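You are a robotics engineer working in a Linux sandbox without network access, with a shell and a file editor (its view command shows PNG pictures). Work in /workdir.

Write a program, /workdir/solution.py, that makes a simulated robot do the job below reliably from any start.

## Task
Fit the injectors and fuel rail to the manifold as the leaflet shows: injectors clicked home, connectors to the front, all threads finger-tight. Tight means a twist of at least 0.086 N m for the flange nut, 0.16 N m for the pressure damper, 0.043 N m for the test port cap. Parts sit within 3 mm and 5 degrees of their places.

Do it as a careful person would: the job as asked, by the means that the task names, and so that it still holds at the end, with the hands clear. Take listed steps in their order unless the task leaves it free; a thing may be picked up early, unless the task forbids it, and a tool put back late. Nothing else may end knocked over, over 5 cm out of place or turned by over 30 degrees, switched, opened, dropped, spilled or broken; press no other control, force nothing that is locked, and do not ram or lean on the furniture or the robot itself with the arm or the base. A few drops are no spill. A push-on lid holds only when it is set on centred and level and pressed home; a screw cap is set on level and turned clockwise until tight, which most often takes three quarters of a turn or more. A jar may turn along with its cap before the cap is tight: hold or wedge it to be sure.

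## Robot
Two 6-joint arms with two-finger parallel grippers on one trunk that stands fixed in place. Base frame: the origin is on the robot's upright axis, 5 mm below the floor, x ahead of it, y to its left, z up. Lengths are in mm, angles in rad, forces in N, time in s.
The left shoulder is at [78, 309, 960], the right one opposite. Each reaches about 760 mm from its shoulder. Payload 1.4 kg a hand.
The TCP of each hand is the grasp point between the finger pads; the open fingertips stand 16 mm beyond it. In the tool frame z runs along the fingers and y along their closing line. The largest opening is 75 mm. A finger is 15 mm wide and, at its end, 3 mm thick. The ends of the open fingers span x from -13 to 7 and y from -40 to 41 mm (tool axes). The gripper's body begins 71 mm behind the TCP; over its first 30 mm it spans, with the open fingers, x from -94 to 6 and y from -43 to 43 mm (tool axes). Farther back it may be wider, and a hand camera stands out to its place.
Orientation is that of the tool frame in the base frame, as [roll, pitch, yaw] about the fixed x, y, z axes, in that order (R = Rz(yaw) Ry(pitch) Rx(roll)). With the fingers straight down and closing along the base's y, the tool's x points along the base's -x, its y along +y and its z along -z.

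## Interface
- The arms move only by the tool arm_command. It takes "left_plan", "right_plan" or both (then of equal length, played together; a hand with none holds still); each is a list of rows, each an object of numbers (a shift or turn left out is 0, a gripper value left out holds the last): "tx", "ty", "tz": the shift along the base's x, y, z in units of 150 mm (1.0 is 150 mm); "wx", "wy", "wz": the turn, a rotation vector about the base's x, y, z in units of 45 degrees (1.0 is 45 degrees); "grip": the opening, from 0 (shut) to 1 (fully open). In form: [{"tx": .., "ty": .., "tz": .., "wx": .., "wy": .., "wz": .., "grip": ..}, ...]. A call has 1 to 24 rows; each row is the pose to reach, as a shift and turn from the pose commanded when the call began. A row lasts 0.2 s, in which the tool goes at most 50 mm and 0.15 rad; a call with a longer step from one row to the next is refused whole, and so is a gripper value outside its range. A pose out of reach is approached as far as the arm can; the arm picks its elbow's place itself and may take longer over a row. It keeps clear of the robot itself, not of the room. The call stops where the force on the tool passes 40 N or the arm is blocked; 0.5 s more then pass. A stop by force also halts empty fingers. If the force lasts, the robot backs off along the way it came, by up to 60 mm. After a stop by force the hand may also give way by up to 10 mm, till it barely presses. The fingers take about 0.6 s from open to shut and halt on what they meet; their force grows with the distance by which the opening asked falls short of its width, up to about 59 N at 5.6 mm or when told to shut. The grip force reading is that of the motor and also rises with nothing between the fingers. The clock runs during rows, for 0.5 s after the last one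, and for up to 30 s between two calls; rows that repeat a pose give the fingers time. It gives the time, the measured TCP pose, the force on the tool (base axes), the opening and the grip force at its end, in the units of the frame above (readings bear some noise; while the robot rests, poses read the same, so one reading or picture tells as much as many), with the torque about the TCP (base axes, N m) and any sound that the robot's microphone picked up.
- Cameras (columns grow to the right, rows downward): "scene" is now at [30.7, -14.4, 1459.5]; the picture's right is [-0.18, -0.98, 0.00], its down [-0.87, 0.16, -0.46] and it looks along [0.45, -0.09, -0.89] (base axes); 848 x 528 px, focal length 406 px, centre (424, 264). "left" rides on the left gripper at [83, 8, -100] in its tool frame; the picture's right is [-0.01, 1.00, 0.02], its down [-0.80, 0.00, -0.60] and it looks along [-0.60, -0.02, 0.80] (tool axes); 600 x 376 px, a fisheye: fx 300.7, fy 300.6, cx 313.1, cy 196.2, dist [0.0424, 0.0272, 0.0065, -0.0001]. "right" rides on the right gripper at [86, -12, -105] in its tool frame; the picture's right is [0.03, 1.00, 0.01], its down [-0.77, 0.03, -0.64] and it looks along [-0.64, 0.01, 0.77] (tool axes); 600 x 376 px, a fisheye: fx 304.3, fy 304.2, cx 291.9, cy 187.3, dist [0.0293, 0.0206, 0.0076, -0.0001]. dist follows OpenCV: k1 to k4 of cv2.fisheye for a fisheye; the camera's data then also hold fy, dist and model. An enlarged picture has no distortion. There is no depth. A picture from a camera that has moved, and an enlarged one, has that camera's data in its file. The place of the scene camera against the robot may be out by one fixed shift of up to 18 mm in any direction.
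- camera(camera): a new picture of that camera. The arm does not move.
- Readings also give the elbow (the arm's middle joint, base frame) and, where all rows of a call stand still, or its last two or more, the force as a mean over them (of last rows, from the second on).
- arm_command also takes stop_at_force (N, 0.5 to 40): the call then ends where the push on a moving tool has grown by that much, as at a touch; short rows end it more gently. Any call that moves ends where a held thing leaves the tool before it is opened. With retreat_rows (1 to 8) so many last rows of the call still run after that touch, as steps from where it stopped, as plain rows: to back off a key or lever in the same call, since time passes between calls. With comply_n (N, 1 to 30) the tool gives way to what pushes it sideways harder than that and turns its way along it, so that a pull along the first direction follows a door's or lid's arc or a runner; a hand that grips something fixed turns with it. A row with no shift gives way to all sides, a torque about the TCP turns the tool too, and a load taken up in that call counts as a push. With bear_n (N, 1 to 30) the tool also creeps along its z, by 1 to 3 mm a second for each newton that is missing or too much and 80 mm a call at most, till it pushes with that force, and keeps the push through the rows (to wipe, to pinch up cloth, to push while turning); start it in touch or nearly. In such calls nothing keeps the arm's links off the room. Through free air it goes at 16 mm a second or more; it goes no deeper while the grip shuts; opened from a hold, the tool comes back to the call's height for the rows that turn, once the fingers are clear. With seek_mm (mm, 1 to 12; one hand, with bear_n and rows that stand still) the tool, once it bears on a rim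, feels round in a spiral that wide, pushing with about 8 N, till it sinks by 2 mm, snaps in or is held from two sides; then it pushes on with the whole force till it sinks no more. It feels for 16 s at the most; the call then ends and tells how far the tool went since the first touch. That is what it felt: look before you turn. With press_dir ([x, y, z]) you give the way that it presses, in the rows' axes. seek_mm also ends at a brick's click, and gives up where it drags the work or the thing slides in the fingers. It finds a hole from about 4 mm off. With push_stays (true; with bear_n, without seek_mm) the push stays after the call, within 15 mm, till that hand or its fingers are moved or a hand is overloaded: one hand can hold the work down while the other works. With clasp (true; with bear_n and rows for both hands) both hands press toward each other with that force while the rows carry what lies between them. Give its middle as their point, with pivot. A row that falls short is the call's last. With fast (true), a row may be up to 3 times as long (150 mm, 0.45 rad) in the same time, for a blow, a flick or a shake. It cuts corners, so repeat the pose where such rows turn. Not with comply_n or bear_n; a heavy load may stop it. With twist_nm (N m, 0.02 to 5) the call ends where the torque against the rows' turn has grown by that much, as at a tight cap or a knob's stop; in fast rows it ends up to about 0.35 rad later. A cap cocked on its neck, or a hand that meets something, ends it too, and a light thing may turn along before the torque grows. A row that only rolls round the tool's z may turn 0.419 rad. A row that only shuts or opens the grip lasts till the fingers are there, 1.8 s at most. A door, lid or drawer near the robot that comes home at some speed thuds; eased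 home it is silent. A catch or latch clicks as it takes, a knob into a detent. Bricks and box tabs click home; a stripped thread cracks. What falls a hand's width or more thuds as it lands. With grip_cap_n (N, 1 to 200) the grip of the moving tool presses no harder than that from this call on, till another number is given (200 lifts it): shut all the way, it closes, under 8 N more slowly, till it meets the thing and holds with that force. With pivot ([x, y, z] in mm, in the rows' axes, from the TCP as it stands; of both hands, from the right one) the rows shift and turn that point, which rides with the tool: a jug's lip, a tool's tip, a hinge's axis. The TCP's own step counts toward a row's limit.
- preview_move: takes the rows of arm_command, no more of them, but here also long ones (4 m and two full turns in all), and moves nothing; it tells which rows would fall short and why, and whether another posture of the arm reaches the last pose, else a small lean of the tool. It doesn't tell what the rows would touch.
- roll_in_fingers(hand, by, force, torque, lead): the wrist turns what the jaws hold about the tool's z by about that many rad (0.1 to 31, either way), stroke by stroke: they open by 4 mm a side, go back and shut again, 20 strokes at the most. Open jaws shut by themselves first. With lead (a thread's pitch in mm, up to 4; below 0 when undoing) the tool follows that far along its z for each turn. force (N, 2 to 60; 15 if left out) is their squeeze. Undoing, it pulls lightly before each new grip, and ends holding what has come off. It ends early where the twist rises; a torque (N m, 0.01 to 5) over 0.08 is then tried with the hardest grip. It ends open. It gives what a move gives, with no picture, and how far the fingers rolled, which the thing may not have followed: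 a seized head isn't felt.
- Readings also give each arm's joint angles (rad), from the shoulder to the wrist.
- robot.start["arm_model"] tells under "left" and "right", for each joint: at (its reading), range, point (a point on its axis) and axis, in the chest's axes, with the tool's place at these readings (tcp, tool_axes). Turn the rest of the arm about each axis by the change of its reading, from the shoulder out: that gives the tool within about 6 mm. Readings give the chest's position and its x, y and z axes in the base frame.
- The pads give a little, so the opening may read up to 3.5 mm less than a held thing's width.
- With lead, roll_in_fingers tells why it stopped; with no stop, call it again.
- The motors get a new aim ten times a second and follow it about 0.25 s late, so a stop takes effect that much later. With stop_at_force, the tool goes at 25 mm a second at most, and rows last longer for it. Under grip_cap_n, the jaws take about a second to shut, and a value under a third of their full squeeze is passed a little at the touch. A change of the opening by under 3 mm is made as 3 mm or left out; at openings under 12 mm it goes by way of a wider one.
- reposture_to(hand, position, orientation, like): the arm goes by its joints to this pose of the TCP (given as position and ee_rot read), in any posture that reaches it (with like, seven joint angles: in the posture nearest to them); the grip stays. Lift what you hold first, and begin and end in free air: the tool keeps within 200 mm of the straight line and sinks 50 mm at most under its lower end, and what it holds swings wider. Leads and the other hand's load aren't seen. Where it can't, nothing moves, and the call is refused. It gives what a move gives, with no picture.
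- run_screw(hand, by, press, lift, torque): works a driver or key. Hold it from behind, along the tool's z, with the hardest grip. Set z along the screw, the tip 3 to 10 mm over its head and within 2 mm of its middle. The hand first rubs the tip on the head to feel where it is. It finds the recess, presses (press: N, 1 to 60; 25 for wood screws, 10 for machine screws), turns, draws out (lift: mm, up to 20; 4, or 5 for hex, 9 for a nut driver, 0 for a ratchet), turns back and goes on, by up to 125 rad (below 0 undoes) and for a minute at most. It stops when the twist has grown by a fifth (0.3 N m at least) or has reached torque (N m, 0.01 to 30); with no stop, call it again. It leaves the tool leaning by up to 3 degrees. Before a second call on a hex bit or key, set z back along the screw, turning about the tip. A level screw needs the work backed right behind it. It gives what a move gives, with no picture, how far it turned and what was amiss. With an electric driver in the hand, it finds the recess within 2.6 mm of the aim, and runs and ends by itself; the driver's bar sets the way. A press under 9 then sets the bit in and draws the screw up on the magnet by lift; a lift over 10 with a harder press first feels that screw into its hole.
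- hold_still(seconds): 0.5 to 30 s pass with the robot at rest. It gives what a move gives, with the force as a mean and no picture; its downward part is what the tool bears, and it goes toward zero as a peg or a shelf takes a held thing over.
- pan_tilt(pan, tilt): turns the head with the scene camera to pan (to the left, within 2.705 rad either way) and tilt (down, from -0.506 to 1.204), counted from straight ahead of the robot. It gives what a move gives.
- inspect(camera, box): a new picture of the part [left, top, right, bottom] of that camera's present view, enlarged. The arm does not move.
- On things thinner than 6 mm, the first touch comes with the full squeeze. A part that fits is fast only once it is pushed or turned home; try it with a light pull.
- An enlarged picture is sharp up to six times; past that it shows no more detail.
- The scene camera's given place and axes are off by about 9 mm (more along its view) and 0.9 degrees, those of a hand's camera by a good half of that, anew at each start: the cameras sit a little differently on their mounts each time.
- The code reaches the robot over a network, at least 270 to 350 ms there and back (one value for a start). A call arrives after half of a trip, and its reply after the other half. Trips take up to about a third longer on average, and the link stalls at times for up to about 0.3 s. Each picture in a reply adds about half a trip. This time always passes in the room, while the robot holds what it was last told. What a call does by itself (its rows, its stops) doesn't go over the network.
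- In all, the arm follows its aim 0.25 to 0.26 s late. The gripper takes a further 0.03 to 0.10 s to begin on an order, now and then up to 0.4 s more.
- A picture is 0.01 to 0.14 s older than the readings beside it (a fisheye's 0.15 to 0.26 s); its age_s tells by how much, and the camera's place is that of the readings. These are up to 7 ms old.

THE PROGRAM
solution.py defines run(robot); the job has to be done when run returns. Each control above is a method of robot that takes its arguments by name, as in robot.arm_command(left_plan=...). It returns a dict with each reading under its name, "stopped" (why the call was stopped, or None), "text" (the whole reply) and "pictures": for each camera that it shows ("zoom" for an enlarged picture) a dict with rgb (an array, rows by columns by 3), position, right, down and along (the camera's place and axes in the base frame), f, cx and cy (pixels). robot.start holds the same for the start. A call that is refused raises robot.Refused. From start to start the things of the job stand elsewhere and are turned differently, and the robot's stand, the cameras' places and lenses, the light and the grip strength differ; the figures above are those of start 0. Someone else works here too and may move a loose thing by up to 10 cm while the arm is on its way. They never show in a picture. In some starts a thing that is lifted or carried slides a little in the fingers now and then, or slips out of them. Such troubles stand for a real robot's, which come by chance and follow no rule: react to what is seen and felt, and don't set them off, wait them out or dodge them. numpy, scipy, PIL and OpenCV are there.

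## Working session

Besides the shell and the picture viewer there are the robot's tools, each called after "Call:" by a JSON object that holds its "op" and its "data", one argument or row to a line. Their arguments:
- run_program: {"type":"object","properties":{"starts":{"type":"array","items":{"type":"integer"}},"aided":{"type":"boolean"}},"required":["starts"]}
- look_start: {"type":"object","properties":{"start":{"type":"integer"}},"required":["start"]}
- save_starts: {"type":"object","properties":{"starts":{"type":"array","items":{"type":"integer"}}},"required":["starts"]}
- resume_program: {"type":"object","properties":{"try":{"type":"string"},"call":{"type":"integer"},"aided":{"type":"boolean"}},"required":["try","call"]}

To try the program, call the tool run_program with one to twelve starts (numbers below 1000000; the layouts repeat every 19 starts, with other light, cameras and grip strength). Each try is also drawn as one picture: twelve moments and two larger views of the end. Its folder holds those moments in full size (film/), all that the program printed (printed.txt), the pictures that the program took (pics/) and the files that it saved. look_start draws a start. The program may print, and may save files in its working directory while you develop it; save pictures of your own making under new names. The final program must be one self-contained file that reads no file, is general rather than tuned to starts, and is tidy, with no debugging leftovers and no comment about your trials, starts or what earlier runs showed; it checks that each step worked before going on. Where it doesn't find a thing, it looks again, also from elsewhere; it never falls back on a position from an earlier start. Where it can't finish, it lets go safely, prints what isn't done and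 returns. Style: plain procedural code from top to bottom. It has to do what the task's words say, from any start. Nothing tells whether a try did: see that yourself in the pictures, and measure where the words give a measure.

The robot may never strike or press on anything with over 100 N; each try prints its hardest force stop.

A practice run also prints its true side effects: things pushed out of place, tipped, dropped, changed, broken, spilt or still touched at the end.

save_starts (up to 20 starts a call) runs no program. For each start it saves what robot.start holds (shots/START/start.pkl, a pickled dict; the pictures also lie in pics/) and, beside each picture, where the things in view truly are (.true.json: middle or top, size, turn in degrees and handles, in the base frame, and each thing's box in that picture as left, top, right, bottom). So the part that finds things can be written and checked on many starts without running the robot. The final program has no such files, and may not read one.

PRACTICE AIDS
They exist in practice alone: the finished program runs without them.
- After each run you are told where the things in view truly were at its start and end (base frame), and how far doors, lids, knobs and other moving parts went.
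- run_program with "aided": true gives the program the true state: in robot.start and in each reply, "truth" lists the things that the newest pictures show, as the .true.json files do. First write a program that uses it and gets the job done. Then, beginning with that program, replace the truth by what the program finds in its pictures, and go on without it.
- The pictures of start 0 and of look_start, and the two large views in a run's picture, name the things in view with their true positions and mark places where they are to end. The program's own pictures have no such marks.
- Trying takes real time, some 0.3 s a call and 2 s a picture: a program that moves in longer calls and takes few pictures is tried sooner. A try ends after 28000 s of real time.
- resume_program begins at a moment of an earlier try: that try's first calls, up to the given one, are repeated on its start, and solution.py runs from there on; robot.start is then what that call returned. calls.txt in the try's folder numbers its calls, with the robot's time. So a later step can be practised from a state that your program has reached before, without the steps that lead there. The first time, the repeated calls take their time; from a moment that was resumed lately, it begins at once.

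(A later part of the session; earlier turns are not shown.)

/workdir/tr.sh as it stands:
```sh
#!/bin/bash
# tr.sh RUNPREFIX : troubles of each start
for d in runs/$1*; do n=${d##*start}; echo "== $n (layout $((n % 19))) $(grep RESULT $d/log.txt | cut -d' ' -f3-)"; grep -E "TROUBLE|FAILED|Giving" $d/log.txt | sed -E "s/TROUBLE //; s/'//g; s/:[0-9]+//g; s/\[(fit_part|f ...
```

```bash
cd /workdir && cat src/70_plan*
```

```text
# ---------------------------------------------------------------- choosing grips

AZIMUTHS = np.arange(36) * 10 * DEG
TILTS = np.r_[-44:-30:6, -24:16:8, 16:65:4] * DEG
TOOL_AXES = rz(AZIMUTHS) @ ry(-TILTS)[:, None] @ DOWN
# The holds of each kind: how far up the part the fingertips end, how far from the fingers' flat edge its axis runs,
# the opening to come with, and what the hold costs.
HOLDS = {'seal': [(5, 4.5, 33, 0), (6, 4, 28, 0.4)],
         'injector': [(55.5, 4.5, 27, 0), (55.5, 4.5, 21, 0.3)],
         'spacer': [(11, 4.5, 30, 0), (16, 4, 25, 0.4)],
         'nut': [(3.6, 4.5, 27, 0), (3.6, 4, 23, 0.4)],
         'cap': [(5.5, 4.5, 26, 0), (8, 4, 21, 0.4)],
         'damper': [(17, 4.5, 51, 0), (25, 4, 44, 0.6)],
         'rail': [(18, 4.5 + y, 36, (y / 40) ** 2) for y in range(-50, 51, 10)]}
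GRIPPED = {'seal': (16.5, 23), 'injector': (10.5, 14.7), 'spacer': (16.3, 19.5), 'nut': (11, 15.2), 'cap': (12.5, 15.5), 'damper': (32.5, 40),
           'rail': (20, 23.5)}  # the openings at which a part is properly held
FORCES = {'seal': 7, 'injector': 200, 'spacer': 40, 'nut': 40, 'cap': 40, 'damper': 200, 'rail': 200}
# What an azimuth costs: a nut is best held by its flats, an injector with its connector toward the camera, the rail only across.
BY_AZIMUTH = {'nut': np.resize([0, 0.5, 1.5, 2.5, 1.5, 0.5], 36), 'injector': np.clip(0.3 + np.cos(AZIMUTHS), 0, 1),
              'rail': np.where(np.arange(36) % 18 == 9, 0, np.inf)}
HOVER = {'seal': 8, 'injector': 23, 'spacer': 45, 'rail': 20, 'nut': 14, 'cap': 13, 'damper': 14}  # how far over its place a part is lined up
THREADS = {'nut': (1.25, 0.15), 'cap': (1.0, 0.11), 'damper': (1.5, 0.22)}  # pitch, and the twist that tells of the seat
# Where along its axis a part can be pinched, and its radius there.
WAISTS = {'seal': [(3, 11), (9, 11)], 'injector': [(27, 10.6), (60, 7)], 'spacer': [(3, 9.4), (12.5, 9.4), (22, 9.4)], 'nut': [(1.5, 8.6), (8, 7.4)],
          'cap': [(3, 7.4), (13, 7.4)], 'damper': [(5, 11.9), (22, 19.6), (32, 19)], 'rail': []}
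OPEN_BENCH = grid_of_frames((-150, -100, -50, 5, 60), np.arange(-440, 441, 40), [0])


def grips(kind):
    """The tool's frames in a part's frame, by hold, tilt and azimuth."""
    frames = np.array([frame(-TOOL_AXES @ (7 - edge, 0, PAD[2]), TOOL_AXES) for _, edge, _, _ in HOLDS[kind]])
    frames[..., 2, 3] += np.array(HOLDS[kind])[:, :1, None] - apply(frames, [(7, 0, 16), (-3, 0, 16)])[..., 2].min(-1)
    return frames


def pose_costs(T, kind, width, things, lift, least=-1.5):
    """For each hand, the cost of the poses T, which it comes to from above and lifts straight up from, with at least so much room."""
    ways = [(T, width), (raised(T, lift), width), (withdrawn(T, 14), width), (withdrawn(T, 35), width), (T, min(width, GRIPPED[kind][0] + 2))]
    lean, tilt = np.arcsin(np.clip(T[..., 2, 1], -1, 1)), np.arccos(np.clip(-T[..., 2, 2], -1, 1))
    cost = np.array([np.max([strain(hand, way) for way, _ in ways[:4]], axis=0) + (0 if hand in W.hands else np.inf) for hand in SIDE])
    cost += np.where(abs(lean) < 0.5, 8 * lean ** 2 + tilt ** 2 + (tilt > 0.93), np.inf)
    for way, opened in ways if things is not None else []:
        reached, room = (cost < np.inf).any(0), np.zeros(cost.shape)
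        room[:, reached] = clearance(hand_points(opened), way[reached], things)
        for k, hand in enumerate(SIDE):
            room[k, reached] = np.minimum(room[k, reached], clearance(WRIST, wrist_frame(hand, way[reached]), things))
        cost += np.where(room > least, np.maximum(0, 1 - room / 4) ** 2 / 2 + np.maximum(0, -room), np.inf)
    return cost


def grip_costs(kind, T, things, lift=25):
    """The costs of holding a part at T among things, by hand, hold, tilt and azimuth."""
    extra = BY_AZIMUTH.get(kind, np.zeros(36))
    cost = np.zeros((2, len(HOLDS[kind])) + TOOL_AXES.shape[:2]) + extra
    for k, (G, (_, _, width, price)) in enumerate(zip(grips(kind), HOLDS[kind])):
        cost[:, k][..., extra < np.inf] += pose_costs(T @ G[:, extra < np.inf], kind, width, things, lift) + price
    return cost


def stroke_costs(kind, seat, things):
    """The costs of clockwise strokes of a third and of half a turn, by the grip that they begin with."""
    cost = grip_costs(kind, seat, things, 22) - BY_AZIMUTH.get(kind, 0)
    return np.array([np.max([np.roll(cost, k, -1) for k in range(steps + 1)], axis=0) + 18 / steps - 1 for steps in (12, 18)])


def goal_costs(kind, goal, things):
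    """The costs of the grips with which a part is fitted."""
    return stroke_costs(kind, goal, things).min(0) if kind in THREADS else grip_costs(kind, goal, things, max(22, HOVER[kind] + 10))


def best_carry(part, source, target, place, onward):
    """The cheapest grip that suits both ends of a carry; onward is the further cost of each turn about its axis that the part may arrive with."""
    total = np.array([source + np.roll(target, -turn, -1) + onward[turn] for turn in range(36)])
    turn, hand, hold, tilt, azimuth = np.unravel_index(total.argmin(), total.shape)
    return SimpleNamespace(part=part, cost=total.min(), hand=list(SIDE)[hand], grip=grips(part.kind)[hold, tilt, azimuth],
                           width=HOLDS[part.kind][hold][2], place=place @ frame(R=rz(AZIMUTHS[turn])), final=False, pinch=False, nudged=None)


def resting_places(part, things):
    """Where a part can be put down, to be taken again with another grip."""
    if part.kind == 'rail':
        return [frame(RAIL_STAND)]
    if part.kind == 'injector':
        places = [(x, y, 5) for x, y in RACK_HOLES] + [(0, y, INJECTOR_HOME + 1) for y in BOSSES]
        others = [other.T[:3, 3] for other in W.parts if other.kind == 'injector' and other is not part and other.T is not None]
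        return [frame(place) for place in places if all(norm(other - place) > 20 for other in others)]
    return list(OPEN_BENCH[room_beside(part.kind, OPEN_BENCH, things) > 18])


def room_beside(kind, T, things):
    """The room between things and a part on the bench, at each of the poses T."""
    posts = np.array(POSTS[kind])[:, :4]
    return clearance(posts, frame(UP * 60, np.diag([1, 1, 0])) @ T, things + (0, 0, 0, 0, 0, 60))


def free_turns(kind, place, things):
    """No cost for each turn about its axis with which a part has room at a place, an infinite one for the others."""
    if kind != 'injector':
        return np.where((AZIMUTHS == 0) | (kind != 'rail'), 0, np.inf)
    return np.where(clearance(np.array([(22, 0, 47, 9.0)]), place @ frame(R=rz(AZIMUTHS)), things) > 2, 0, np.inf)


def shunning(part, T):
    """The further cost of the poses T for being like those in which a part has been tried in vain."""
    return sum(2 * (np.einsum('...ij,ij', T[..., :3, :3], tried[:3, :3]) > 2.8) for tried in part.shunned)


def plan_carry(part, goal, target, straight=True):
    """The first carry of the cheapest way of a part to its goal, where its grips cost target: straight there, or by a resting place."""
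    kind, things = part.kind, obstacles([part])
    source = grip_costs(kind, part.T, things)
    cramped = on_bench(part) and source.min() > grip_costs(kind, part.T, things[:0]).min() + 2
    source += shunning(part, part.T @ grips(kind))
    arrival = np.where(straight & ((AZIMUTHS == 0) | (kind not in ('injector', 'rail'))), 0, np.inf)
    best = best_carry(part, source, target, goal, arrival)
    best.final = True
    ending = target if kind == 'injector' else target.min(-1, keepdims=True)

    def by_way_of(place, among):
        there = grip_costs(kind, place, among)
        onward = np.array([(np.roll(there, -turn, -1) + ending).min() for turn in range(36)])
        return best_carry(part, source, there, place, np.minimum(onward, 12) + 1.5 + free_turns(kind, place, things))

    if best.cost > source.min() + target.min() + 1.8:
        for least, place in sorted(((by_way_of(place, None).cost, place) for place in resting_places(part, things)), key=lambda entry: entry[0])[:14]:
            if least + 0.2 < best.cost:
                best = min(best, by_way_of(place, things), key=lambda carry: carry.cost)
    best.cramped = cramped
    return best


def best_pinch(part, things, waist, tilts):
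    """The cheapest pinch of a part at a waist, with the hand's tilt in a range; the hand may lean sideways too."""
    axis, point, width = part.T[:3, 2], apply(part.T, UP * waist[0]), 2 * waist[1] + 7
    low, high = np.array([(-np.pi, -0.49, tilts[0], 2, 3), (np.pi, 0.49, tilts[1], 6, 9)])  # azimuth, lean, tilt, and the bite from edge and tip
    X = W.random.uniform(low, high, (6000, 5))
    for scatter in (0.04, 0.02, 0.01, 0):
        T = frame(point, rz(X[:, 0]) @ rx(X[:, 1]) @ ry(-X[:, 2]) @ DOWN) @ frame(np.c_[X[:, 3] - 7, 0 * X[:, 3], X[:, 4] - 16])
        across = np.flatnonzero(abs(T[:, :3, 1] @ axis) < (1 if axis[2] > 0.9 else 0.12))[:2000]
        X, T = X[across], T[across]
        tips = apply(inv(part.T) @ T, hand_points(width)[:120, :3])
        own = np.min([(tips @ planes[:, :3].T + planes[:, 3]).max(-1).min(-1) for planes, _, _ in SHAPES[part.kind]['solids']], axis=0)
        cost = pose_costs(T, part.kind, width, things, 25, -8) + 5 / X[:, 3] + 10 / X[:, 4] + np.maximum(0, 2 - own) + shunning(part, T)
        kept = X[np.argsort(cost.min(0))[:15]]
        X = np.r_[kept, np.clip(np.repeat(kept, 30, 0) + W.random.normal(size=(450, 5)) * scatter * (3, 2, 2, 30, 40), low, high)]
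    hand, k = np.unravel_index(cost.argmin(), cost.shape)
    return SimpleNamespace(part=part, cost=cost.min(), hand=list(SIDE)[hand], grip=inv(part.T) @ T[k], width=width, final=False, pinch=True, nudged=None)


def choose_landing(carry, things):
    """Gives a pinch the place in the open where it ends, with the part rolled toward upright if that can be done."""
    part, lean = carry.part, lean_of(carry.part.T)
    leans = W.random.choice([lean] if lean < 20 or part.kind == 'injector' else [lean, 0, 12, 24, 90, 105], 1500)
    hinge = unit(np.cross(UP, np.cross((part.T @ carry.grip)[:3, 1], UP)))
    rolls = leans * DEG * W.random.choice((-1, 1), len(leans)) - np.arctan2(np.cross(UP, part.T[:3, 2]) @ hinge, part.T[2, 2])
    R = rz(W.random.choice(AZIMUTHS, len(leans))) @ Rotation.from_rotvec(np.outer(rolls * (leans != lean), hinge)).as_matrix() @ part.T[:3, :3]
    poses = grounded(part.kind, W.random.choice(OPEN_BENCH, len(leans)) @ frame(-R[:, :, 2] * SIZES[part.kind][1] / 2, R))
    cost = pose_costs(poses @ carry.grip, part.kind, carry.width, things, 25, -4)[list(SIDE).index(carry.hand)] + np.minimum(leans, 30) / 8
    cost += np.where(room_beside(part.kind, poses, things) > 18, 0, np.inf) + (leans > 20) * np.maximum(0, -poses[:, 0, 3] / 50)
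    onward = leans / 9 * (leans > 30)
    for k in np.flatnonzero((abs(leans - 80) < 50) & (cost < cost.min() + 2.5))[:24]:
        onward[k] = min(onward[k], 2 + grip_costs(part.kind, poses[k], things).min())
    carry.place, carry.cost = poses[np.argmin(cost + onward)], carry.cost + np.min(cost + onward)
    return carry


def plan_shifts(part):
    """The carries that take a part by a pinch from a cramped place, or from a pose that no proper grip suits."""
    things, waists, upward = obstacles([part]), WAISTS[part.kind], part.T[2, 2]
    return [choose_landing(best_pinch(part, things, waist, tilts), things)
            for waist in (waists[-1:] if upward > 0.9 else waists[:1] if upward < -0.9 else waists)
            for tilts in ([(-0.8, 1.1)] if upward > 0.9 or part.kind == 'injector' else [(-0.8, -0.5), (-0.5, 0.85), (0.85, 1.1)])]


def plan_nudges(part):
    """The carries of an injector whose nozzle, reaching deeper than the fingers do, is to push a part out of a corner."""
    things, middle, ways = obstacles([part]), middle_of(part) * (1, 1, 0), rz(AZIMUTHS)[:, :, 0]
    starts, ends = frame(middle + UP * 10 - ways * (SIZES[part.kind][0] + 8)), frame(40 * ways) @ part.T
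    room = np.minimum(clearance(np.array([(0, 0, 3, 5), (0, 0, 30, 13.0)]), starts, things), room_beside(part.kind, ends, things))
    room = np.minimum(room, ends[:, 0, 3] - BENCH_EDGE - 40)
    pushers = [other for other in W.parts if other.kind == 'injector' and other is not part and other.T is not None and not other.home]
    if room.max() < 0 or not pushers:
        return
    k = min(np.flatnonzero(room >= 0), key=lambda k: min(12, grip_costs(part.kind, ends[k], things).min()) - norm(ends[k, :3, 3] - MIDDLE) / 50)
    stages = starts[k], frame(43 * ways[k]) @ starts[k]
    target, turns = (np.maximum(*(costs('injector', T, things) for T in stages)) for costs in (grip_costs, free_turns))
    for pusher in pushers:
        carry = best_carry(pusher, grip_costs('injector', pusher.T, obstacles([pusher])), target, starts[k], turns + 10)
        carry.nudged, carry.push = part, 43 * ways[k]
        yield carry


def plan_next(parts, goal, straight):
    """The next carry that takes one of some parts toward a goal, or, unless it is to go there straight, into the open."""
    def cheapest(carries):
        return min(carries, key=lambda carry: carry.cost)

    there = [part for part in parts if norm(part.T[:2, 3] - goal[:2, 3]) < 25]
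    target = goal_costs(parts[0].kind, goal, obstacles(parts))
    carry = first = cheapest(plan_carry(part, goal, target, straight) for part in there or parts)
    if first.cramped or carry.cost > 12:
        carry = cheapest([carry, *plan_shifts(first.part)])
    if first.cramped and carry.cost > 15:
        carry = cheapest([carry, *plan_nudges(first.part)])
    DEBUG('carry', carry)
    if carry.cost == np.inf:
        raise Trouble(f'there is no grip for the {carry.part.kind}')
    return carry
```

```bash
cd /workdir && cat src/80_handle*
```

```text
# ---------------------------------------------------------------- handling a part

def lose(part, where, why, fallen=True):
    part.T, W.lost_at, W.fallen = None, where, fallen
    raise Trouble(f'the {part.kind} {why}')


def in_sight(hand, part, T):
    return shares_seen(hand, T[None], body_points(part.kind, part.T), scenery(at=middle_of(part)), 1)[0] > 0.45


def look_again(carry):
    """Has a fresh look at a part before it is taken. Tells whether it still stands as the carry was planned for."""
    part, hand, planned = carry.part, carry.hand, carry.part.T @ carry.grip
    if in_sight(hand, part, withdrawn(planned, 35)):
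        travel(hand, withdrawn(planned, 35), carry.width)
        take_bearings(hand, middle_of(part))
    else:
        hand = face(body_points(part.kind, part.T), [hand]) or face(body_points(part.kind, part.T))
    lean = 5 if lean_of(part.T) > 4 else 0.4 if on_bench(part) else 1.5
    if hand and not locate(hand, part, (5, 5, 0.7), lean):
        lose(part, middle_of(part), 'is no longer where it was', lean_of(part.T) > 20)
    change = gap(planned, part.T @ carry.grip)
    before, now = room_for(carry.hand, hand_points(carry.width), np.array([planned, part.T @ carry.grip]), obstacles([part]))
    return norm(change[:3]) < 7 and norm(change[3:]) < 6 * DEG and now > min(before - 1.2, 2) and strain(carry.hand, part.T @ carry.grip) < np.inf


def check_grip(hand):
    part = W.held[hand]
    if opening(hand) < part.width - 4:
        W.held[hand] = None
        lose(part, apply(tool(hand), PAD), 'is not between the fingers')


def bear(hand, force, way=0, **options):
    """Pushes down with a force, or pulls up with one below zero, after a free way of so many mm."""
    command('arm_command', **{hand + '_plan': [row(np.zeros(6))] * int(5 + way / 2.6)}, bear_n=abs(force), press_dir=[0, 0, -np.sign(force).item()], **options)
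    DEBUG('tell', hand, f'bear {force} {options}')
    if W.held[hand]:
        check_grip(hand)


def press(hand, force):
    """Presses straight down, harder and harder up to a force or a click, and lets up. Each joint is asked for as much more as it yields."""
    start, part = read_pose(hand), W.held[hand]
    aim = first = joints(hand)
    here, *near = apply(forward(hand, first + 1e-5 * np.eye(7, 6, -1))[0], PAD)[:, 2]
    yielding = (near - here) / 1e-5 / STIFFNESS
    for _ in range(18):
        more, moved_by = min(3, force - push(hand)[2]), gap(start, read_pose(hand))
        if more < 0.5 or norm(moved_by[:3]) > 35 or norm(moved_by[3:]) > 6 * DEG or (part and part.clicked):
            break
        before, aim = aim, np.clip(aim - more * yielding, *JOINT_RANGE.T)
        if not follow(hand, np.linspace(before, aim, 4)[1:], before):
            return
        DEBUG('tell', hand, 'press')
    follow(hand, np.linspace(aim, first, 9)[1:], aim)
    DEBUG('tell', hand, 'let up')


def tip_height(T, width):
    return apply(T, hand_points(width)[:, :3])[:, 2].min()


def feel_bench(hand):
    """Learns how high a hand is by setting its fingertips on the bench."""
    free = push(hand)[2]
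    bear(hand, 4, 9)
    error, drift, up = tip_height(tool(hand), opening(hand)) + 1.5, drift_of(hand)[:3], tool(hand)[2, :3]
    DEBUG('feel', hand, error, push(hand)[2] - free)
    if abs(error) < 6:
        W.x[drift] -= 0.7 * up * error


def take_hold(carry):
    """Goes down around a part and shuts the hand on it."""
    part, hand = carry.part, carry.hand
    T = part.T @ carry.grip
    part.shunned.append(T)
    if norm(gap(tool(hand), withdrawn(T, 35))[:3]) > 15 or abs(opening(hand) - carry.width) > 3:
        travel(hand, withdrawn(T, 35), carry.width)
        take_bearings(hand, middle_of(part))
    there = glide(hand, withdrawn(T, 12), 2) and glide(hand, T, 1)
    sunk = obstacles([part]) + (0, 0, 0, 0, 0, tip_height(T, carry.width))
    if there and part.kind in LOW and on_bench(part) and not carry.pinch and room_for(hand, hand_points(carry.width), T, sunk) > 0.5:
        feel_bench(hand)
        there = glide(hand, T, 0.8)
    if there and in_sight(hand, part, T) and locate(hand, part, (2.5, 2.5, 0.25), 1, 0.25) and norm(gap(tool(hand), part.T @ carry.grip)[:3]) > 1.5:
        there = glide(hand, frame((part.T @ carry.grip)[:3, 3], T[:3, :3]), 0.8)
    if not there:
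        glide(hand, withdrawn(T, 35), 5)
        raise Trouble(f'the hand was stopped short of the {part.kind}')
    set_jaws(hand, 0, min(FORCES[part.kind], 25 if carry.pinch else 200))
    DEBUG('tell', hand, 'shut')
    least, most = (carry.width - 14, carry.width) if carry.pinch else GRIPPED[part.kind]
    if not least < opening(hand) < most:
        set_jaws(hand, carry.width)
        glide(hand, withdrawn(T, 35), 5)
        raise Trouble(f'the fingers did not get a proper hold of the {part.kind}')
    part.in_hand = inv(tool(hand)) @ part.T
    if not carry.pinch:  # the jaws set it square and centre it
        axis = part.in_hand[:3, 2]
        part.in_hand = twist(np.r_[0, 0, 0, np.cross(axis, unit(axis * (1, 0, 1)))], PAD) @ part.in_hand
        part.in_hand[1, 3] = 0
    part.T, part.gripped, part.width, part.carry, W.held[hand] = None, part.in_hand, opening(hand), carry, part


def lift(hand, height):
    free = glide(hand, raised(tool(hand), height), 5)
    check_grip(hand)
    if not free:
        raise Trouble(f'the {W.held[hand].kind} does not come up')
    W.held[hand].clicked = False


def squared(kind, T, place):
    """A part's pose at a place; a round one keeps the turn that it has at T."""
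    return place if kind in ('injector', 'rail') else frame(place[:3, 3], rz(heading(T[:3, 0])))


def sits_at(kind, T, place, mm, degrees, over=0):
    """Whether a part at T is within so many mm and degrees of a place, or of a point up to so far over it."""
    error = gap(squared(kind, T, place), T)
    error[2] -= np.clip(error[2], 0, over)
    return norm(error[:3]) < mm and norm(error[3:]) < degrees * DEG


def line_up(hand, place):
    """Brings the held part upright over a place, by sight, coming down a little with each correction."""
    part = W.held[hand]
    for k in range(7):
        check_grip(hand)
        take_bearings(hand, place[:3, 3])
        if not locate_in_hand(hand) and part.kind != 'seal':
            raise Trouble(f'the {part.kind} sits badly in the fingers')
        wanted = raised(squared(part.kind, held_pose(hand), place), HOVER[part.kind])
        error = gap(held_pose(hand), wanted)
        DEBUG('hover', error)
        if norm(error[:2]) < 0.6 + 0.2 * k and abs(error[2]) < 8 and norm(error[3:]) < (0.35 if part.kind == 'rail' else 1.1) * (1 + k / 6) * DEG:
            return
        if not glide(hand, raised(wanted, max(0, 5 - 2.5 * k)) @ inv(part.in_hand), 0.7):
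            break
    lift(hand, 15)
    raise Trouble(f'the {part.kind} could not be lined up')


def lower(hand, place):
    """Lowers the held part to a place, and feels for the way in if it stops short. Tells whether it is down."""
    kind = W.held[hand].kind
    force = 10 if kind == 'rail' else 5
    bear(hand, force, max(0, held_pose(hand)[2, 3] - place[2, 3]))
    if held_pose(hand)[2, 3] > place[2, 3] + (1 if kind == 'seal' else 1.8) and place[2, 3] > 0:
        bear(hand, force + 1, seek_mm=3)
    return held_pose(hand)[2, 3] < place[2, 3] + (2.5 if place[2, 3] > 0 else 5)


def stroke(hand, start, seat, angle, rise=0.0, step=0.13, **options):
    """Turns a hand from the pose start about the upright through a seat. Tells whether nothing stopped it."""
    shares = np.linspace(0, 1, int(np.ceil(abs(angle) / step - 0.2)) + 1)[1:]
    return follow(hand, [joints_for(hand, twist(np.r_[0, 0, rise, 0, 0, angle] * share, seat[:3, 3]) @ start) for share in shares], **options)


def start_thread(hand, seat):
    """Sets the held part on its thread and gives it a first turn. Tells whether it holds against a light pull."""
    bear(hand, 4, max(0, held_pose(hand)[2, 3] - seat[2, 3]))
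    if held_pose(hand)[2, 3] > seat[2, 3] + HOVER[W.held[hand].kind] - 5.5:
        bear(hand, 4, seek_mm=2)
    start = tool(hand)
    stroke(hand, start, seat, -120 * DEG, bear_n=3, press_dir=[0, 0, -1])
    DEBUG('tell', hand, 'first stroke')
    before = tool(hand)
    bear(hand, -3)
    if tool(hand)[2, 3] < before[2, 3] + 2.5:
        return True
    glide(hand, raised(before, 12), 3)
    stroke(hand, tool(hand), seat, wrap(heading(start[:3, 1]) - heading(before[:3, 1])))
    return False


def set_down(hand, place, threaded=False):
    """Takes the held part to a place; one that is nearly there is only set straight."""
    part, settle = W.held[hand], start_thread if threaded else lower
    if sits_at(part.kind, held_pose(hand), place, 3, 25, HOVER[part.kind] - 3):
        straight = raised(squared(part.kind, held_pose(hand), place), held_pose(hand)[2, 3] - place[2, 3])
        if glide(hand, straight @ inv(part.in_hand), 1) and settle(hand, place):
            return
    lift(hand, 25)
    travel(hand, raised(place @ inv(part.in_hand), HOVER[part.kind] + 10))
    if part.carry.pinch:
        glide(hand, raised(place @ inv(part.in_hand), 10))
        bear(hand, 3, 14)
        return
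    for _ in range(3):
        line_up(hand, place)
        if settle(hand, place):
            return
        lift(hand, place[2, 3] + HOVER[part.kind] + 10 - held_pose(hand)[2, 3])
    raise Trouble(f'the {part.kind} does not go into its place')


def let_go(hand, place):
    """Opens a hand, draws it up and sees how the part stands."""
    part, T = W.held[hand], held_pose(hand)
    if part.kind != 'seal':
        bear(hand, 1)
    W.held[hand] = None
    set_jaws(hand, part.carry.width)
    if part.carry.pinch:
        glide(hand, raised(tool(hand), 25), 4)
        find_again(part, place)
    else:
        part.T = raised(squared(part.kind, T, place), max(0, T[2, 3] - place[2, 3]) * (place[2, 3] > 0))
        glide(hand, raised(part.T @ inv(part.in_hand), 22), 4)
        look_over(hand, part)


def find_again(part, T):
    """Looks for a part that has been left at about T, any way up."""
    part.T = None
    look_closely(part, T, True)
    if part.T is None:
        lose(part, middle_of(part, T), 'is not where it was left')


def look_over(hand, part):
    take_bearings(hand, middle_of(part))
    mm, lean = ((4, 4, 0.7), 0.4 if lean_of(part.T) < 20 else 5) if on_bench(part) else (2, 5 if part.kind == 'seal' else 2)
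    if not locate(hand, part, mm, lean, 0.5):
        lose(part, middle_of(part), 'did not stay where it was put')
    DEBUG('check', part)


def put_aside(hand):
    """Puts the held part down at a resting place near by."""
    part, things = W.held[hand], obstacles()
    place = part.carry.place
    if not part.carry.pinch:
        places = resting_places(part, things)
        poses = np.array(places)[:, None] @ frame(R=rz(AZIMUTHS))
        cost = pose_costs(poses @ inv(part.in_hand), part.kind, part.carry.width, things, HOVER[part.kind] + 10, -3)[list(SIDE).index(hand)]
        cost += [free_turns(part.kind, place, things) for place in places] + norm(poses[..., :3, 3] - tool(hand)[:3, 3], axis=-1) / 300
        cost += 3 * (norm(poses[..., :2, 3] - place[:2, 3], axis=-1) < 5)
        if cost.min() == np.inf:
            raise Trouble(f'there is nowhere to put the {part.kind}')
        place = poses[np.unravel_index(cost.argmin(), cost.shape)]
    set_down(hand, place)
    let_go(hand, place)


def nudge(carry):
    """Pushes a part out of its corner with the held injector, and puts the injector back."""
    hand, start = carry.hand, carry.place @ inv(carry.part.in_hand)
    lift(hand, 25)
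    travel(hand, raised(start, 33))
    line_up(hand, carry.place)
    if not glide(hand, start, 1):
        lift(hand, 25)
        raise Trouble(f'the injector does not get down beside the {carry.nudged.kind}')
    follow(hand, [joints_for(hand, frame(share * carry.push) @ start) for share in np.linspace(0, 1, 16)[1:]])
    DEBUG('tell', hand, 'nudged')
    carry.nudged.T = frame(carry.push) @ carry.nudged.T
    put_aside(hand)
    find_again(carry.nudged, carry.nudged.T)


def lay_down(hand):
    """Lays the held part on the open bench, whichever way up it is."""
    part, T = W.held[hand], tool(hand)
    points = carried_points(hand, opening(hand))
    poses = OPEN_BENCH[:, None] @ frame(R=rz(AZIMUTHS)) @ frame(UP * (15 + T[2, 3] - apply(T, points[:, :3])[:, 2].min()), T[:3, :3])
    cost = strain(hand, poses) - room_for(hand, points, poses, obstacles())
    travel(hand, poses[np.unravel_index(cost.argmin(), cost.shape)])
    bear(hand, 3, 25)
    set_jaws(hand, opening(hand) + 14)
    W.held[hand] = None
    glide(hand, withdrawn(tool(hand), 35), 5)
    lose(part, apply(tool(hand), PAD), 'had to be laid down')
```

```bash
cd /workdir && cat src/85_fit* src/90_run* dev/dbg.py dev/dbg_run.py
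```

```text
# ---------------------------------------------------------------- the steps of the job

def bring(parts, goal, straight=True):
    """Takes the handiest of some parts to a goal, or only out into the open, and gives the carry that did it."""
    for _ in range(8):
        carry = plan_next(parts, goal, straight)
        parts = [carry.nudged or carry.part]
        if not look_again(carry):
            continue
        take_hold(carry)
        if carry.nudged:
            nudge(carry)
            continue
        set_down(carry.hand, carry.place, carry.final and carry.part.kind in THREADS)
        carry.part.shunned = []
        if not carry.final:
            let_go(carry.hand, carry.place)
        if carry.final or not straight:
            return carry
    raise Trouble(f'the {parts[0].kind} did not get to its place')


def click_home(hand):
    press(hand, 32)
    if not W.held[hand].clicked:
        raise Trouble('the injector did not click')


def press_flat(hand, part, goal):
    """Presses with the shut fingertips on the high side of a seal, for as long as it sits askew."""
    for force in (8, 12, 16, 16):
        if norm(part.T[:2, 3] - goal[:2, 3]) > 3 or (lean_of(part.T) < 3 and part.T[2, 3] < goal[2, 3] + 1.8):
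            return
        point = apply(part.T, UP * 12) - 8 * unit(part.T[:3, 2] * (1, 1, 0))
        corner = (1 - 5 * np.clip(5 * TOOL_AXES[..., 2, :1], -1, 1)) * TOOL_AXES[..., 0] + 16 * TOOL_AXES[..., 2]
        poses = frame(point - corner, TOOL_AXES).reshape(-1, 4, 4)
        cost = sum(pose_costs(raised(poses, height), 'seal', width, obstacles([part]), 20)[list(SIDE).index(hand)] for height, width in ((-3, 0), (16, 33)))
        T = poses[np.argmin(cost + rows_apart(poses, tool(hand)) / 5)]
        travel(hand, raised(T, 16))
        set_jaws(hand, 0, 10)
        take_bearings(hand, point)
        if glide(hand, raised(T, 6), 0.8):
            bear(hand, force, 8)
        glide(hand, raised(T, 18), 4)
        set_jaws(hand, 33)
        look_over(hand, part)


def look_for(kind, goal):
    """Looks for the parts of a kind that have got lost: at their goal, if they were last near it, then all about."""
    if missing(kind) and W.fallen and norm(W.lost_at[:2] - goal[:2, 3]) < 60:
        part, hand = missing(kind)[0], face(body_points(kind, goal))
        for height in np.arange(0, HOVER[kind] - 4, 4) if hand else []:
            part.T = raised(goal, height)
            if locate(hand, part, (1, 1, 2), 4, least=0.42):
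                break
            part.T = None
    if missing(kind):
        survey(W.lost_at, W.fallen)
        W.fallen = True


def fit_part(kind, goal):
    """Fits a part of a kind, and gives it."""
    look_for(kind, goal)
    parts = [part for part in W.parts if part.kind == kind and part.T is not None and not part.home]
    if not parts:
        raise Trouble(f'no {kind} is to be found')
    carry = bring(parts, goal)
    part = carry.part
    if kind == 'injector':
        click_home(carry.hand)
    let_go(carry.hand, goal)
    if kind == 'seal':
        press_flat(carry.hand, part, goal)
    if kind not in THREADS and not sits_at(kind, part.T, goal, 3, 5 if kind == 'seal' else 3.5):
        raise Trouble(f'the {kind} does not sit right')
    part.home = True
    return part


def fetch_early(part, goal):
    """Brings a part out into the open if it would be hard to take once the assembly has grown."""
    look_for(part.kind, goal)
    if part.T is not None:
        assembly = [SimpleNamespace(kind=kind, T=T) for kind, T in JOB[:[kind for kind, _ in JOB].index(part.kind)]]
        alone, now, later = (grip_costs(part.kind, part.T, things).min() for things in (None, obstacles([part]), obstacles([part], assembly)))
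        if later > min(now, alone + 2) + 0.8:
            bring([part], goal, False)


def tighten(part, seat):
    """Runs a started part down its thread, stroke by stroke, till it no longer follows the fingers."""
    kind, (pitch, limit) = part.kind, THREADS[part.kind]
    costs = stroke_costs(kind, seat, obstacles([part]))
    long, side, hold, tilt, azimuth = np.unravel_index(costs.argmin(), costs.shape)
    hand, grip, width, span = list(SIDE)[side], grips(kind)[hold, tilt, azimuth], HOLDS[kind][hold][2], (120 + 60 * long) * DEG

    def pose(angle):
        return frame((*seat[:2, 3], max(seat[2, 3], part.T[2, 3])), rz(-angle)) @ grip

    def reached():
        return span / 2 - wrap(heading(tool(hand)[:3, 1]) - heading(pose(span / 2)[:3, 1]))

    travel(hand, raised(pose(0), 20), width)
    stops = 0
    for count in range(40):
        if count % 3 == 0 or stops:
            take_bearings(hand, seat[:3, 3])
            part.T = frame((*seat[:2, 3], part.T[2, 3]), rz(heading(part.T[:3, 0])))
            if not locate(hand, part, (0.15, 0.15, 2), 0.2):
                raise Trouble(f'the {kind} is not to be seen on its thread')
            DEBUG('check', part)
        begin = wrap(AZIMUTHS[azimuth] - heading(part.T[:3, 0]) - 22 * DEG, 60 * DEG) + 22 * DEG if kind == 'nut' else 0
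        glide(hand, pose(begin), 1.2)
        set_jaws(hand, 0, FORCES[kind])
        if opening(hand) < GRIPPED[kind][0]:
            raise Trouble(f'the fingers missed the {kind}')
        begin = reached()
        stopped = not stroke(hand, pose(begin), seat, begin - span, (begin - span) * pitch / (2 * np.pi), twist_nm=limit)
        turned = reached() - begin
        DEBUG('tell', hand, f'stroke {count} from {begin / DEG:.0f} turned {turned / DEG:.0f}')
        part.T = twist(np.r_[0, 0, -turned * pitch / (2 * np.pi), 0, 0, -turned], seat[:3, 3]) @ part.T
        if stopped and part.T[2, 3] > seat[2, 3] + 2:
            stopped, limit = False, 1.15 * limit
        stops = (stops + 1 if turned < 35 * DEG else 1) if stopped else 0
        if stops >= 2:  # the wrist eases back after a stop on twist, so the last turn is made without one
            stroke(hand, tool(hand), seat, -25 * DEG, step=0.07)
            DEBUG('tell', hand, 'finish')
        set_jaws(hand, width)
        if stops >= 2:
            glide(hand, raised(tool(hand), 25), 5)
            return
        stroke(hand, pose(reached()), seat, reached())
    raise Trouble(f'the {kind} does not get tight')


def free_hands():
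    """After a trouble, puts down what the hands hold."""
    for hand in SIDE:
        if W.held[hand]:
            check_grip(hand)
            put_aside(hand)
        elif W.reading[hand + '_grip_force'] > 3:
            set_jaws(hand, opening(hand) + 10)


def insist(step, *arguments):
    """Does a step, anew after each trouble."""
    for _ in range(6):
        try:
            free_hands()
            return step(*arguments)
        except Trouble as trouble:
            print('Trouble:', trouble)
            DEBUG('trouble', trouble)
    raise Trouble('a step went wrong too often')


def get_ready(robot):
    """Finds the bench, learns the arms' errors and looks for the parts."""
    W.robot, W.reading, W.lenses = robot, robot.start, dict(robot.start['pictures'])
    W.head = stated_pose(W.lenses['scene'])
    W.mounts = {hand: inv(read_pose(hand)) @ stated_pose(W.lenses[hand]) for hand in SIDE}
    W.x, W.P = np.r_[450, 0, 743, np.zeros(7), ARM_MEAN, ARM_MEAN], np.diag(STATE_SPREAD ** 2)
    W.parts = [SimpleNamespace(kind=kind, T=None, home=False, clicked=False, shunned=[]) for kind, _ in JOB]
    W.held, W.slack = dict.fromkeys(SIDE), dict.fromkeys(SIDE, 0)
    W.leaflet, W.lost_at, W.fallen, W.random = frame((240, 0, 0)), MIDDLE, False, np.random.default_rng(0)
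    for hand in SIDE:
        park(hand)
    find_manifold()
    W.leaflet = find_leaflet({**W.lenses['scene'], 'T': eye('scene')})
    W.hands = [hand for hand in SIDE if calibrate(hand)]
    if not W.hands:
        raise Trouble('neither hand gets a view of the manifold')
    survey(MIDDLE)


def clear_away():
    """Leaves both hands empty and folded away."""
    for hand in SIDE:
        for step in (put_aside, lay_down, park):
            try:
                if W.held[hand] or step is park:
                    step(hand)
            except Trouble as trouble:
                print('Trouble:', trouble)


def run(robot):
    to_do = list(JOB)
    try:
        get_ready(robot)
        for kind, goal in JOB:
            if len(to_do) == len(JOB) - len(BOSSES):
                for part in W.parts:
                    if part.kind not in ('seal', 'injector', 'rail'):
                        insist(fetch_early, part, dict(JOB)[part.kind])
            part = insist(fit_part, kind, goal)
            if kind in THREADS:
                insist(tighten, part, goal)
            to_do.pop(0)
            DEBUG('done', len(JOB) - len(to_do))
    except Trouble as trouble:
        print('Giving up:', trouble)
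    clear_away()
    print('Not fitted: ' + ', '.join(kind for kind, _ in to_do) if to_do else 'All parts are fitted.')
# ---------------------------------------------------------------- development only
import pickle, time, os
np.set_printoptions(precision=2, suppress=True, linewidth=200)
D = SimpleNamespace(seen={}, n=0, calls=0, pics=[], t0=time.time())
VERBOSE, DEADLINE = False, 2700
def deg(x): return np.r_[x[:3], np.degrees(x[3:])]
def overlay(name, pic, shape, solids=()):
    im = np.ascontiguousarray(np.clip(pic['rgb'][:, :, ::-1] * 1.4, 0, 255).astype(np.uint8))
    P = outline(shape, pic, solids, 5)[0]
    if len(P):
        for u, v in project(pic, P): im[int(round(v)), int(round(u))] = (0, 255, 0)
    D.n += 1
    cv2.imwrite(f'o{D.n:03d}_{name}.jpg', im, [cv2.IMWRITE_JPEG_QUALITY, 92])
def truth_of(part, T=None):
    """nearest true thing of that kind, in my bench frame corrected by the true one"""
    if getattr(D, 'M', None) is None: return ''
    T = part.T if T is None else T
    ts = [(apply(inv(D.M), t['centre']), t) for t in getattr(D, 'truth', []) if KINDS.get(t['name']) == part.kind]
    if not ts: return ''
    p, t = min(ts, key=lambda e: norm(e[0] - middle_of(part, T)))
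    return f"TRUE {p[:2]} foot {t['foot_top_z'][0] - D.M[2, 3]:.0f} yaw {wrap(t['yaw'] - heading(D.M[:3, 0]) / DEG, 360):.0f}"
def DEBUG(what, fit, *a):
    if what == 'learn':
        if norm(fit.x) > 4.5 or not a[1] or VERBOSE: print(f'  [{D.calls}] learn q={fit.quality:.2f} n={fit.count} |x|={norm(fit.x):.1f}', deg(untwist(fit.T, a[0])), 'sd', np.sqrt(np.diag(fit.spread))[:3], '' if a[1] else 'REJECTED')
    elif what == 'locate':
        overlay('locate_' + a[0].kind, a[1], moved(SHAPES[a[0].kind], fit.T))
        print(f'  [{D.calls}] locate {a[0].kind} o{D.n} q={fit.quality:.2f} n={fit.count}', deg(gap(a[0].T, fit.T)), fit.T[:3, 3])
    elif what == 'held':
        hand = [h for h in SIDE if W.held[h] is a[0]][0]
        overlay('held_' + a[0].kind, a[1], moved(a[2], fit.T))
        print(f'  [{D.calls}] held {a[0].kind} o{D.n} q={a[3][0].quality:.2f}/{a[3][1].quality:.2f} n={fit.count}', deg(gap(a[0].in_hand, inv(tool(hand)) @ fit.T)), 'w', opening(hand), 'SLID' if fit is a[3][1] else '')
    elif what == 'identify':
        if fit.score > 0.3:
            if not os.environ.get('OFFLINE'): overlay('identify_' + fit.kind, a[0], moved(SHAPES[fit.kind], fit.T))
            print(f'  [{D.calls}] identify {fit.kind} o{D.n} score={fit.score:.2f} q={fit.quality:.2f} share={fit.share:.2f}', fit.T[:3, 3], 'axis', fit.T[:3, 2])
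    elif what == 'glide':
        if norm(push(fit)) > 10: say('  glide force', push(fit), 'short', deg(gap(tool(fit), a[0])), 'q', joints(fit))
    elif what == 'feel': say('FEEL', round(a[0], 2), 'dF', round(a[1], 1), 'at', tool(fit)[:2, 3])
    elif what == 'tell': tell(fit, a[0])
    elif what == 'hover': say('hover err', deg(fit))
    elif what == 'check': say('CHECK', fit.kind, fit.T[:3, 3], 'tilt', np.degrees(fit.T[:2, 2]), 'yaw', round(np.degrees(heading(fit.T[:3, 0])), 1), truth_of(fit))
    elif what == 'carry':
        T0, T1 = fit.part.T @ fit.grip, fit.place @ fit.grip
        say('PLAN', fit.part.kind, fit.part.T[:3, 3], '->', fit.place[:3, 3], fit.hand, f'cost {fit.cost:.2f} width {fit.width} tilts {180 - lean_of(T0):.0f} {180 - lean_of(T1):.0f} az {heading(T0[:3, 1]) / DEG - 90:.0f} {heading(T1[:3, 1]) / DEG - 90:.0f}', 'NUDGE' if fit.nudged else 'final' if fit.final else 'SHIFT' if fit.pinch else 'RELAY', 'real', round(time.time() - D.t0))
    elif what == 'trouble':
        import traceback; say('TROUBLE', fit, [f'{f.name}:{f.lineno}' for f in traceback.extract_tb(fit.__traceback__)][1:]); D.troubles.append(f'{D.calls}: {fit}')
D.troubles = []
def say(*a): print(f'[{D.calls}]', *a)
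class Counting:
    def __init__(self, robot): self.robot, self.start, self.Refused = robot, robot.start, getattr(robot, 'Refused', KeyError)
    def __getattr__(self, name):
        def call(**k):
            D.calls += 1
            if time.time() - D.t0 > DEADLINE and name == 'arm_command': raise TimeoutError()
            r = getattr(self.robot, name)(**k)
            if 'truth' in r:
                D.truth = r['truth']
                for t in D.truth: D.seen[t['name'], tuple(np.round(t['centre']))] = t
            if r.get('stopped'): say('stopped:', r['stopped'])
            extra = [l for l in r['text'].split('\n') if 'out of reach' in l or not l.startswith(('time', 'left', 'right', 'chest', 'head', 'truth', 'pictures', 'stopped', 'stops so far'))]
            extra = [l for l in extra if l.strip()]
            if extra and name not in ('camera', 'inspect'): say('  text:', ' | '.join(extra)[:400])
            return r
        return call
def checkpoint(name):
    state = {k: v for k, v in vars(W).items() if k != 'robot'}
    state['true_M'] = getattr(D, 'M', None); state['lenses'] = {c: {k: v for k, v in p.items() if isinstance(k, str) and k != 'tones'} for c, p in W.lenses.items()}
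    pickle.dump((state, D.calls, D.n), open(f'ck_{name}.pkl', 'wb')); say('CHECKPOINT', name, 'real', round(time.time() - D.t0))
def restore(robot, path):
    state, D.calls, D.n = pickle.load(open(path, 'rb'))
    W.slack = {'left': 0, 'right': 0}; W.leaflet = frame((300, 0, 0)); W.fallen = False; W.lost_at = MIDDLE; vars(W).update(state); [vars(p).update({'shunned': [], 'clicked': False, **vars(p)}) for p in getattr(W, 'parts', [])]; W.robot = Counting(robot); D.M = state.get('true_M')
    if len(W.x) == 82:
        keep = np.r_[0:46, 48:84]; x, P = np.zeros(86), np.diag(STATE_SPREAD ** 2); x[keep] = W.x; P[np.ix_(keep, keep)] = W.P; W.x, W.P = x, P
def tell(hand, label=''):
    r = W.reading; T = tool(hand)
    say(label, 'pad', apply(T, PAD), 'F', bench()[:3, :3].T @ r[hand + '_ft_force'], 'tq', np.array(r[hand + '_ft_torque']), 'w', opening(hand), 'g', r[hand + '_grip_force'],
        *(['part', (T @ W.held[hand].in_hand)[:3, 3], 'axis', np.degrees((T @ W.held[hand].in_hand)[:2, 2])] if W.held[hand] else []))
KINDS = {'injector seal': 'seal', 'rail spacer': 'spacer', 'flange nut': 'nut', 'test port cap': 'cap', 'pressure damper': 'damper', 'orange injector': 'injector', 'fuel rail': 'rail'}
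def true_bench(truth):
    rail = [t for t in truth if t['name'] == 'fuel rail'][0]
    A = rz(np.radians(rail['yaw'] + 90)); O = np.array(rail['centre'], float); O[2] = rail['foot_top_z'][0] - 5
    return frame(O + A @ [86.6, -5.2, 0], A)
def true_parts(truth, M):
    parts = []
    for t in truth:
        if t['name'] in KINDS:
            kind = KINDS[t['name']]; p = apply(inv(M), t['centre']); yaw = np.radians(t['yaw']) - heading(M[:3, 0])
            T = frame((*p[:2], 0), rz(yaw + (np.pi / 6 if kind == 'nut' else 0)))
            if kind == 'rail': T = frame(RAIL_STAND)
            if kind == 'injector':
                R = rz(yaw - np.pi / 2); T = frame(np.r_[p[:2], 4.5] - R @ [8, 0, 0], R)
            parts.append(SimpleNamespace(kind=kind, T=T, in_hand=None, home=False))
    return parts
def begin_aided(robot):
    W.robot, W.reading = Counting(robot), robot.start
    W.lenses = robot.start['pictures']; W.head = stated_pose(W.lenses['scene'])
    W.mounts = {hand: inv(read_pose(hand)) @ stated_pose(W.lenses[hand]) for hand in SIDE}
    W.held = {hand: None for hand in SIDE}; W.slack = {'left': 0, 'right': 0}
    M = D.M = true_bench(robot.start['truth'])
    W.x = np.r_[M[:3, 3], heading(M[:3, 0]), np.zeros(6), ARM_MEAN, ARM_MEAN]; W.P = np.diag(STATE_SPREAD ** 2)
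    W.parts = true_parts(robot.start['truth'], M)
    for hand in SIDE: park(hand)
    learn(lambda x: eye('scene', x), MANIFOLD, snap('scene', np.array([10, 30, 30.]), 340), np.array([40, 0, 40.]), [])
    snap('scene')
    W.parts = true_parts(D.truth, M)
    for hand in SIDE: calibrate(hand)
    if VERBOSE: show_state(M)
def show_state(M=None):
    sd = np.sqrt(np.diag(W.P))
    say('bench', W.x[:3], np.degrees(W.x[3]), 'sd', sd[:3], *(['true', M[:3, 3], np.degrees(heading(M[:3, 0]))] if M is not None else []))
    for hand in SIDE:
        b = W.x[BLOCK[hand]][:36].reshape(6, 6)
        say(hand, 'off', np.degrees(b[0]), 'slope', np.degrees(b[1]), 'sag', np.degrees(b[2]) * 1000, 'mount', deg(b[4]), 'foot', deg(b[5]), 'stretch', W.x[BLOCK[hand]][36:])


D.log = []
import builtins
def print(*a, **k):
    if os.environ.get('OFFLINE'): return builtins.print(*a, **k)
    line = ' '.join(map(str, a)); D.log.append(line + '\n'); open('log.txt', 'w').write(''.join(D.log))
    if 'FAILED' in line or 'RESULT' in line: builtins.print(line)


real_run, real_ready = run, get_ready
def get_ready(robot):
    if RESUME:
        restore(robot, RESUME); return
    D.M = true_bench(robot.start['truth']) if 'truth' in robot.start else None
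    real_ready(Counting(robot)); show_state(D.M)
    say('HANDS', W.hands)
    for part in W.parts: say(part.kind, *([part.T[:3, 3], round(lean_of(part.T)), 'yaw', round(heading(part.T[:3, 0]) / DEG), truth_of(part)] if part.T is not None else ['MISSING']))
    checkpoint('00')
class Enough(Exception): pass
real_DEBUG = DEBUG
def DEBUG(what, *a):
    if what != 'done': return real_DEBUG(what, *a)
    checkpoint(f'{a[0]:02d}')
    if a[0] >= LAST: raise Enough()
real_insist = insist
def insist(step, *a):
    if RESUME and step is not fetch_early and [g is a[1] for _, g in JOB].index(True) < FIRST or step is fetch_early and FIRST > 4: return None
    if len(D.troubles) > MOST_TROUBLES: raise Trouble('too many troubles for a test')
    return real_insist(step, *a)
def run(robot):
    import traceback
    try: real_run(robot)
    except Enough: pass
    except Exception as e: say('FAILED', repr(e), [f'{f.name}:{f.lineno}' for f in traceback.extract_tb(e.__traceback__)][1:])
    try:
        pic = snap('scene', np.array([0, 0, 90.]), 280); cv2.imwrite('s_end.jpg', np.clip(pic['rgb'][:, :, ::-1] * 1.4, 0, 255).astype(np.uint8))
        for part in W.parts:
            if part.home: say('END', part.kind, part.T[:3, 3], truth_of(part))
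    except Exception as e: say('no end picture', repr(e))
    checkpoint('end'); say('RESULT home', sum(p.home for p in W.parts), 'real', round(time.time() - D.t0), 'cpu', round(time.process_time()), 'robot', W.reading['time'], 'troubles', len(D.troubles))
RESUME, FIRST, LAST, MOST_TROUBLES = None, 0, 99, 12
```

```bash
cd /workdir && ./tr.sh 043_start85 && grep -n -E "PLAN|CHECKPOINT|text:|stopped|TROUBLE" runs/043_start85/log.txt | sed -E 's/ +/ /g' | cut -c1-170 | head -70
```

```text
== 85 (layout 9) home 10 real 1773 cpu 238 robot 1865.2 troubles 11
[105] the seal is no longer where it was [bring, look_again, lose]
2 [183] the seal does not sit right [fit_part]
[466] the fingers did not get a proper hold of the injector [bring, take_hold]
[504] the injector is no longer where it was [bring, look_again, lose]
[674] the rail is no longer where it was [bring, look_again, lose]
5 [753] no rail is to be found [fit_part]
Giving up: a step went wrong too often
36:[68] CHECKPOINT 00 real 219
37:[68] PLAN seal [-54.89 397.3 0.05] -> [ 0. 132. 47.4] left cost 0.36 width 33 tilts 8 8 az 10 20 final real 232
48:[95] text: the left tool went since the first touch: [0.0, -0.2, -2.8]
52:[100] CHECKPOINT 01 real 283
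53:[100] PLAN seal [ -60.79 -359.61 0.07] -> [ 0. 44. 47.4] right cost 0.35 width 33 tilts 0 0 az 70 -230 final real 285
58:[105] TROUBLE the seal is no longer where it was ['fit_part:1775', 'bring:1712', 'look_again:1465', 'lose:1448']
60:[107] PLAN seal [ -35.19 -307.31 0.06] -> [ 0. 44. 47.4] right cost 0.35 width 33 tilts 0 0 az 80 -230 final real 303
73:[132] text: the right tool went since the first touch: [0.0, -0.3, -4.4]
90:[183] TROUBLE the seal does not sit right ['fit_part:1783']
91:[183] PLAN seal [ 0.07 43.53 49.57] -> [ 0. 44. 47.4] right cost 0.35 width 33 tilts 2 8 az -19 -240 final real 416
96:[193] text: the right tool went since the first touch: [0.3, 0.3, -2.3]
100:[198] CHECKPOINT 02 real 450
101:[198] PLAN seal [-121.51 209.58 0.05] -> [ 0. -44. 47.4] right cost 0.36 width 33 tilts 0 0 az -200 -240 final real 452
116:[234] text: the right tool went since the first touch: [0.0, 0.0, -4.5]
120:[239] CHECKPOINT 03 real 517
121:[239] PLAN seal [207.91 306.97 0.06] -> [ 0. -132. 47.4] left cost 1.53 width 33 tilts 44 44 az -0 -50 final real 518
149:[319] TROUBLE the seal does not sit right ['fit_part:1783']
150:[319] PLAN seal [ -0.23 -132.45 51.18] -> [ 0. -132. 47.4] right cost 0.60 width 33 tilts 4 16 az -84 -80 final real 617
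155:[334] text: the right tool went since the first touch: [-0.3, 0.3, -2.7]
171:[382] CHECKPOINT 04 real 709
172:[382] PLAN injector [ 42.04 245.56 5.01] -> [ 0. 132. 40.3] left cost 0.17 width 27 tilts 16 16 az -45 20 final real 733
186:[412] text: heard: snap
191:[418] CHECKPOINT 05 real 795
192:[418] PLAN injector [ -3.58 245.73 5.06] -> [ 0. 44. 40.3] left cost 0.28 width 27 tilts 20 20 az -102 -20 final real 805
204:[444] text: heard: snap
209:[450] CHECKPOINT 06 real 858
210:[450] PLAN injector [-75.64 253.13 1.13] -> [ 0. -44. 40.3] right cost 0.71 width 27 tilts 22 24 az -242 -60 final real 861
215:[466] TROUBLE the fingers did not get a proper hold of the injector ['fit_part:1775', 'bring:1714', 'take_hold:1524']
216:[466] PLAN injector [ 88.15 245.47 5.02] -> [ 0. -44. 40.3] left cost 1.19 width 27 tilts 40 40 az -79 -0 final real 884
228:[492] text: heard: snap
233:[498] CHECKPOINT 07 real 936
234:[498] PLAN injector [-79.55 256.84 0.73] -> [ 0. -132. 40.3] right cost 2.50 width 27 tilts 20 20 az -270 -90 final real 939
237:[504] TROUBLE the injector is no longer where it was ['fit_part:1775', 'bring:1712', 'look_again:1465', 'lose:1448']
240:[529] PLAN injector [-138.32 186.63 9.13] -> [ 58.32 323.85 9.84] left cost 10.24 width 21 tilts 21 21 az -9 -269 SHIFT real 1032
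242:[533] PLAN injector [-140.24 188.03 10.66] -> [ 2.99 -436.14 10.37] right cost 10.16 width 28.2 tilts 3 3 az -200 -100 SHIFT real 1054
246:[546] text: heard: thud, thud
250:[556] PLAN injector [ -2.7 -439.21 11.04] -> [ 0. -132. 41.3] right cost 3.77 width 27 tilts 47 44 az -101 -220 RELAY real 1103
264:[585] PLAN injector [ -0.6 -131.86 41.78] -> [ 0. -132. 40.3] right cost 0.00 width 27 tilts 0 0 az -10 -70 final real 1145
274:[603] text: heard: snap
279:[608] CHECKPOINT 08 real 1176
280:[608] PLAN spacer [ 148.52 -377.49 0.3 ] -> [ 38. 88. 103.4] right cost 0.24 width 30 tilts 20 20 az -10 40 final real 1178
300:[646] CHECKPOINT 09 real 1224
301:[646] PLAN spacer [ 82.1 -207.85 0.08] -> [ 38. -88. 103.4] right cost 0.09 width 30 tilts 8 8 az -80 20 final real 1225
310:[664] text: the right tool went since the first touch: [0.2, 0.7, 0.0]
315:[670] CHECKPOINT 10 real 1268
316:[670] PLAN rail [-106.06 -9.9 4.96] -> [ 0. 0. 99.6] right cost 0.08 width 36 tilts 8 8 az 90 90 final real 1270
319:[674] TROUBLE the rail is no longer where it was ['fit_part:1775', 'bring:1712', 'look_again:1465', 'lose:1448']
321:[753] TROUBLE no rail is to be found ['fit_part:1774']
325:[825] TROUBLE no rail is to be found ['fit_part:1774']
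328:[901] TROUBLE no rail is to be found ['fit_part:1774']
330:[992] TROUBLE no rail is to be found ['fit_part:1774']
332:[1065] TROUBLE no rail is to be found ['fit_part:1774']
345:[1067] CHECKPOINT end real 1773
```

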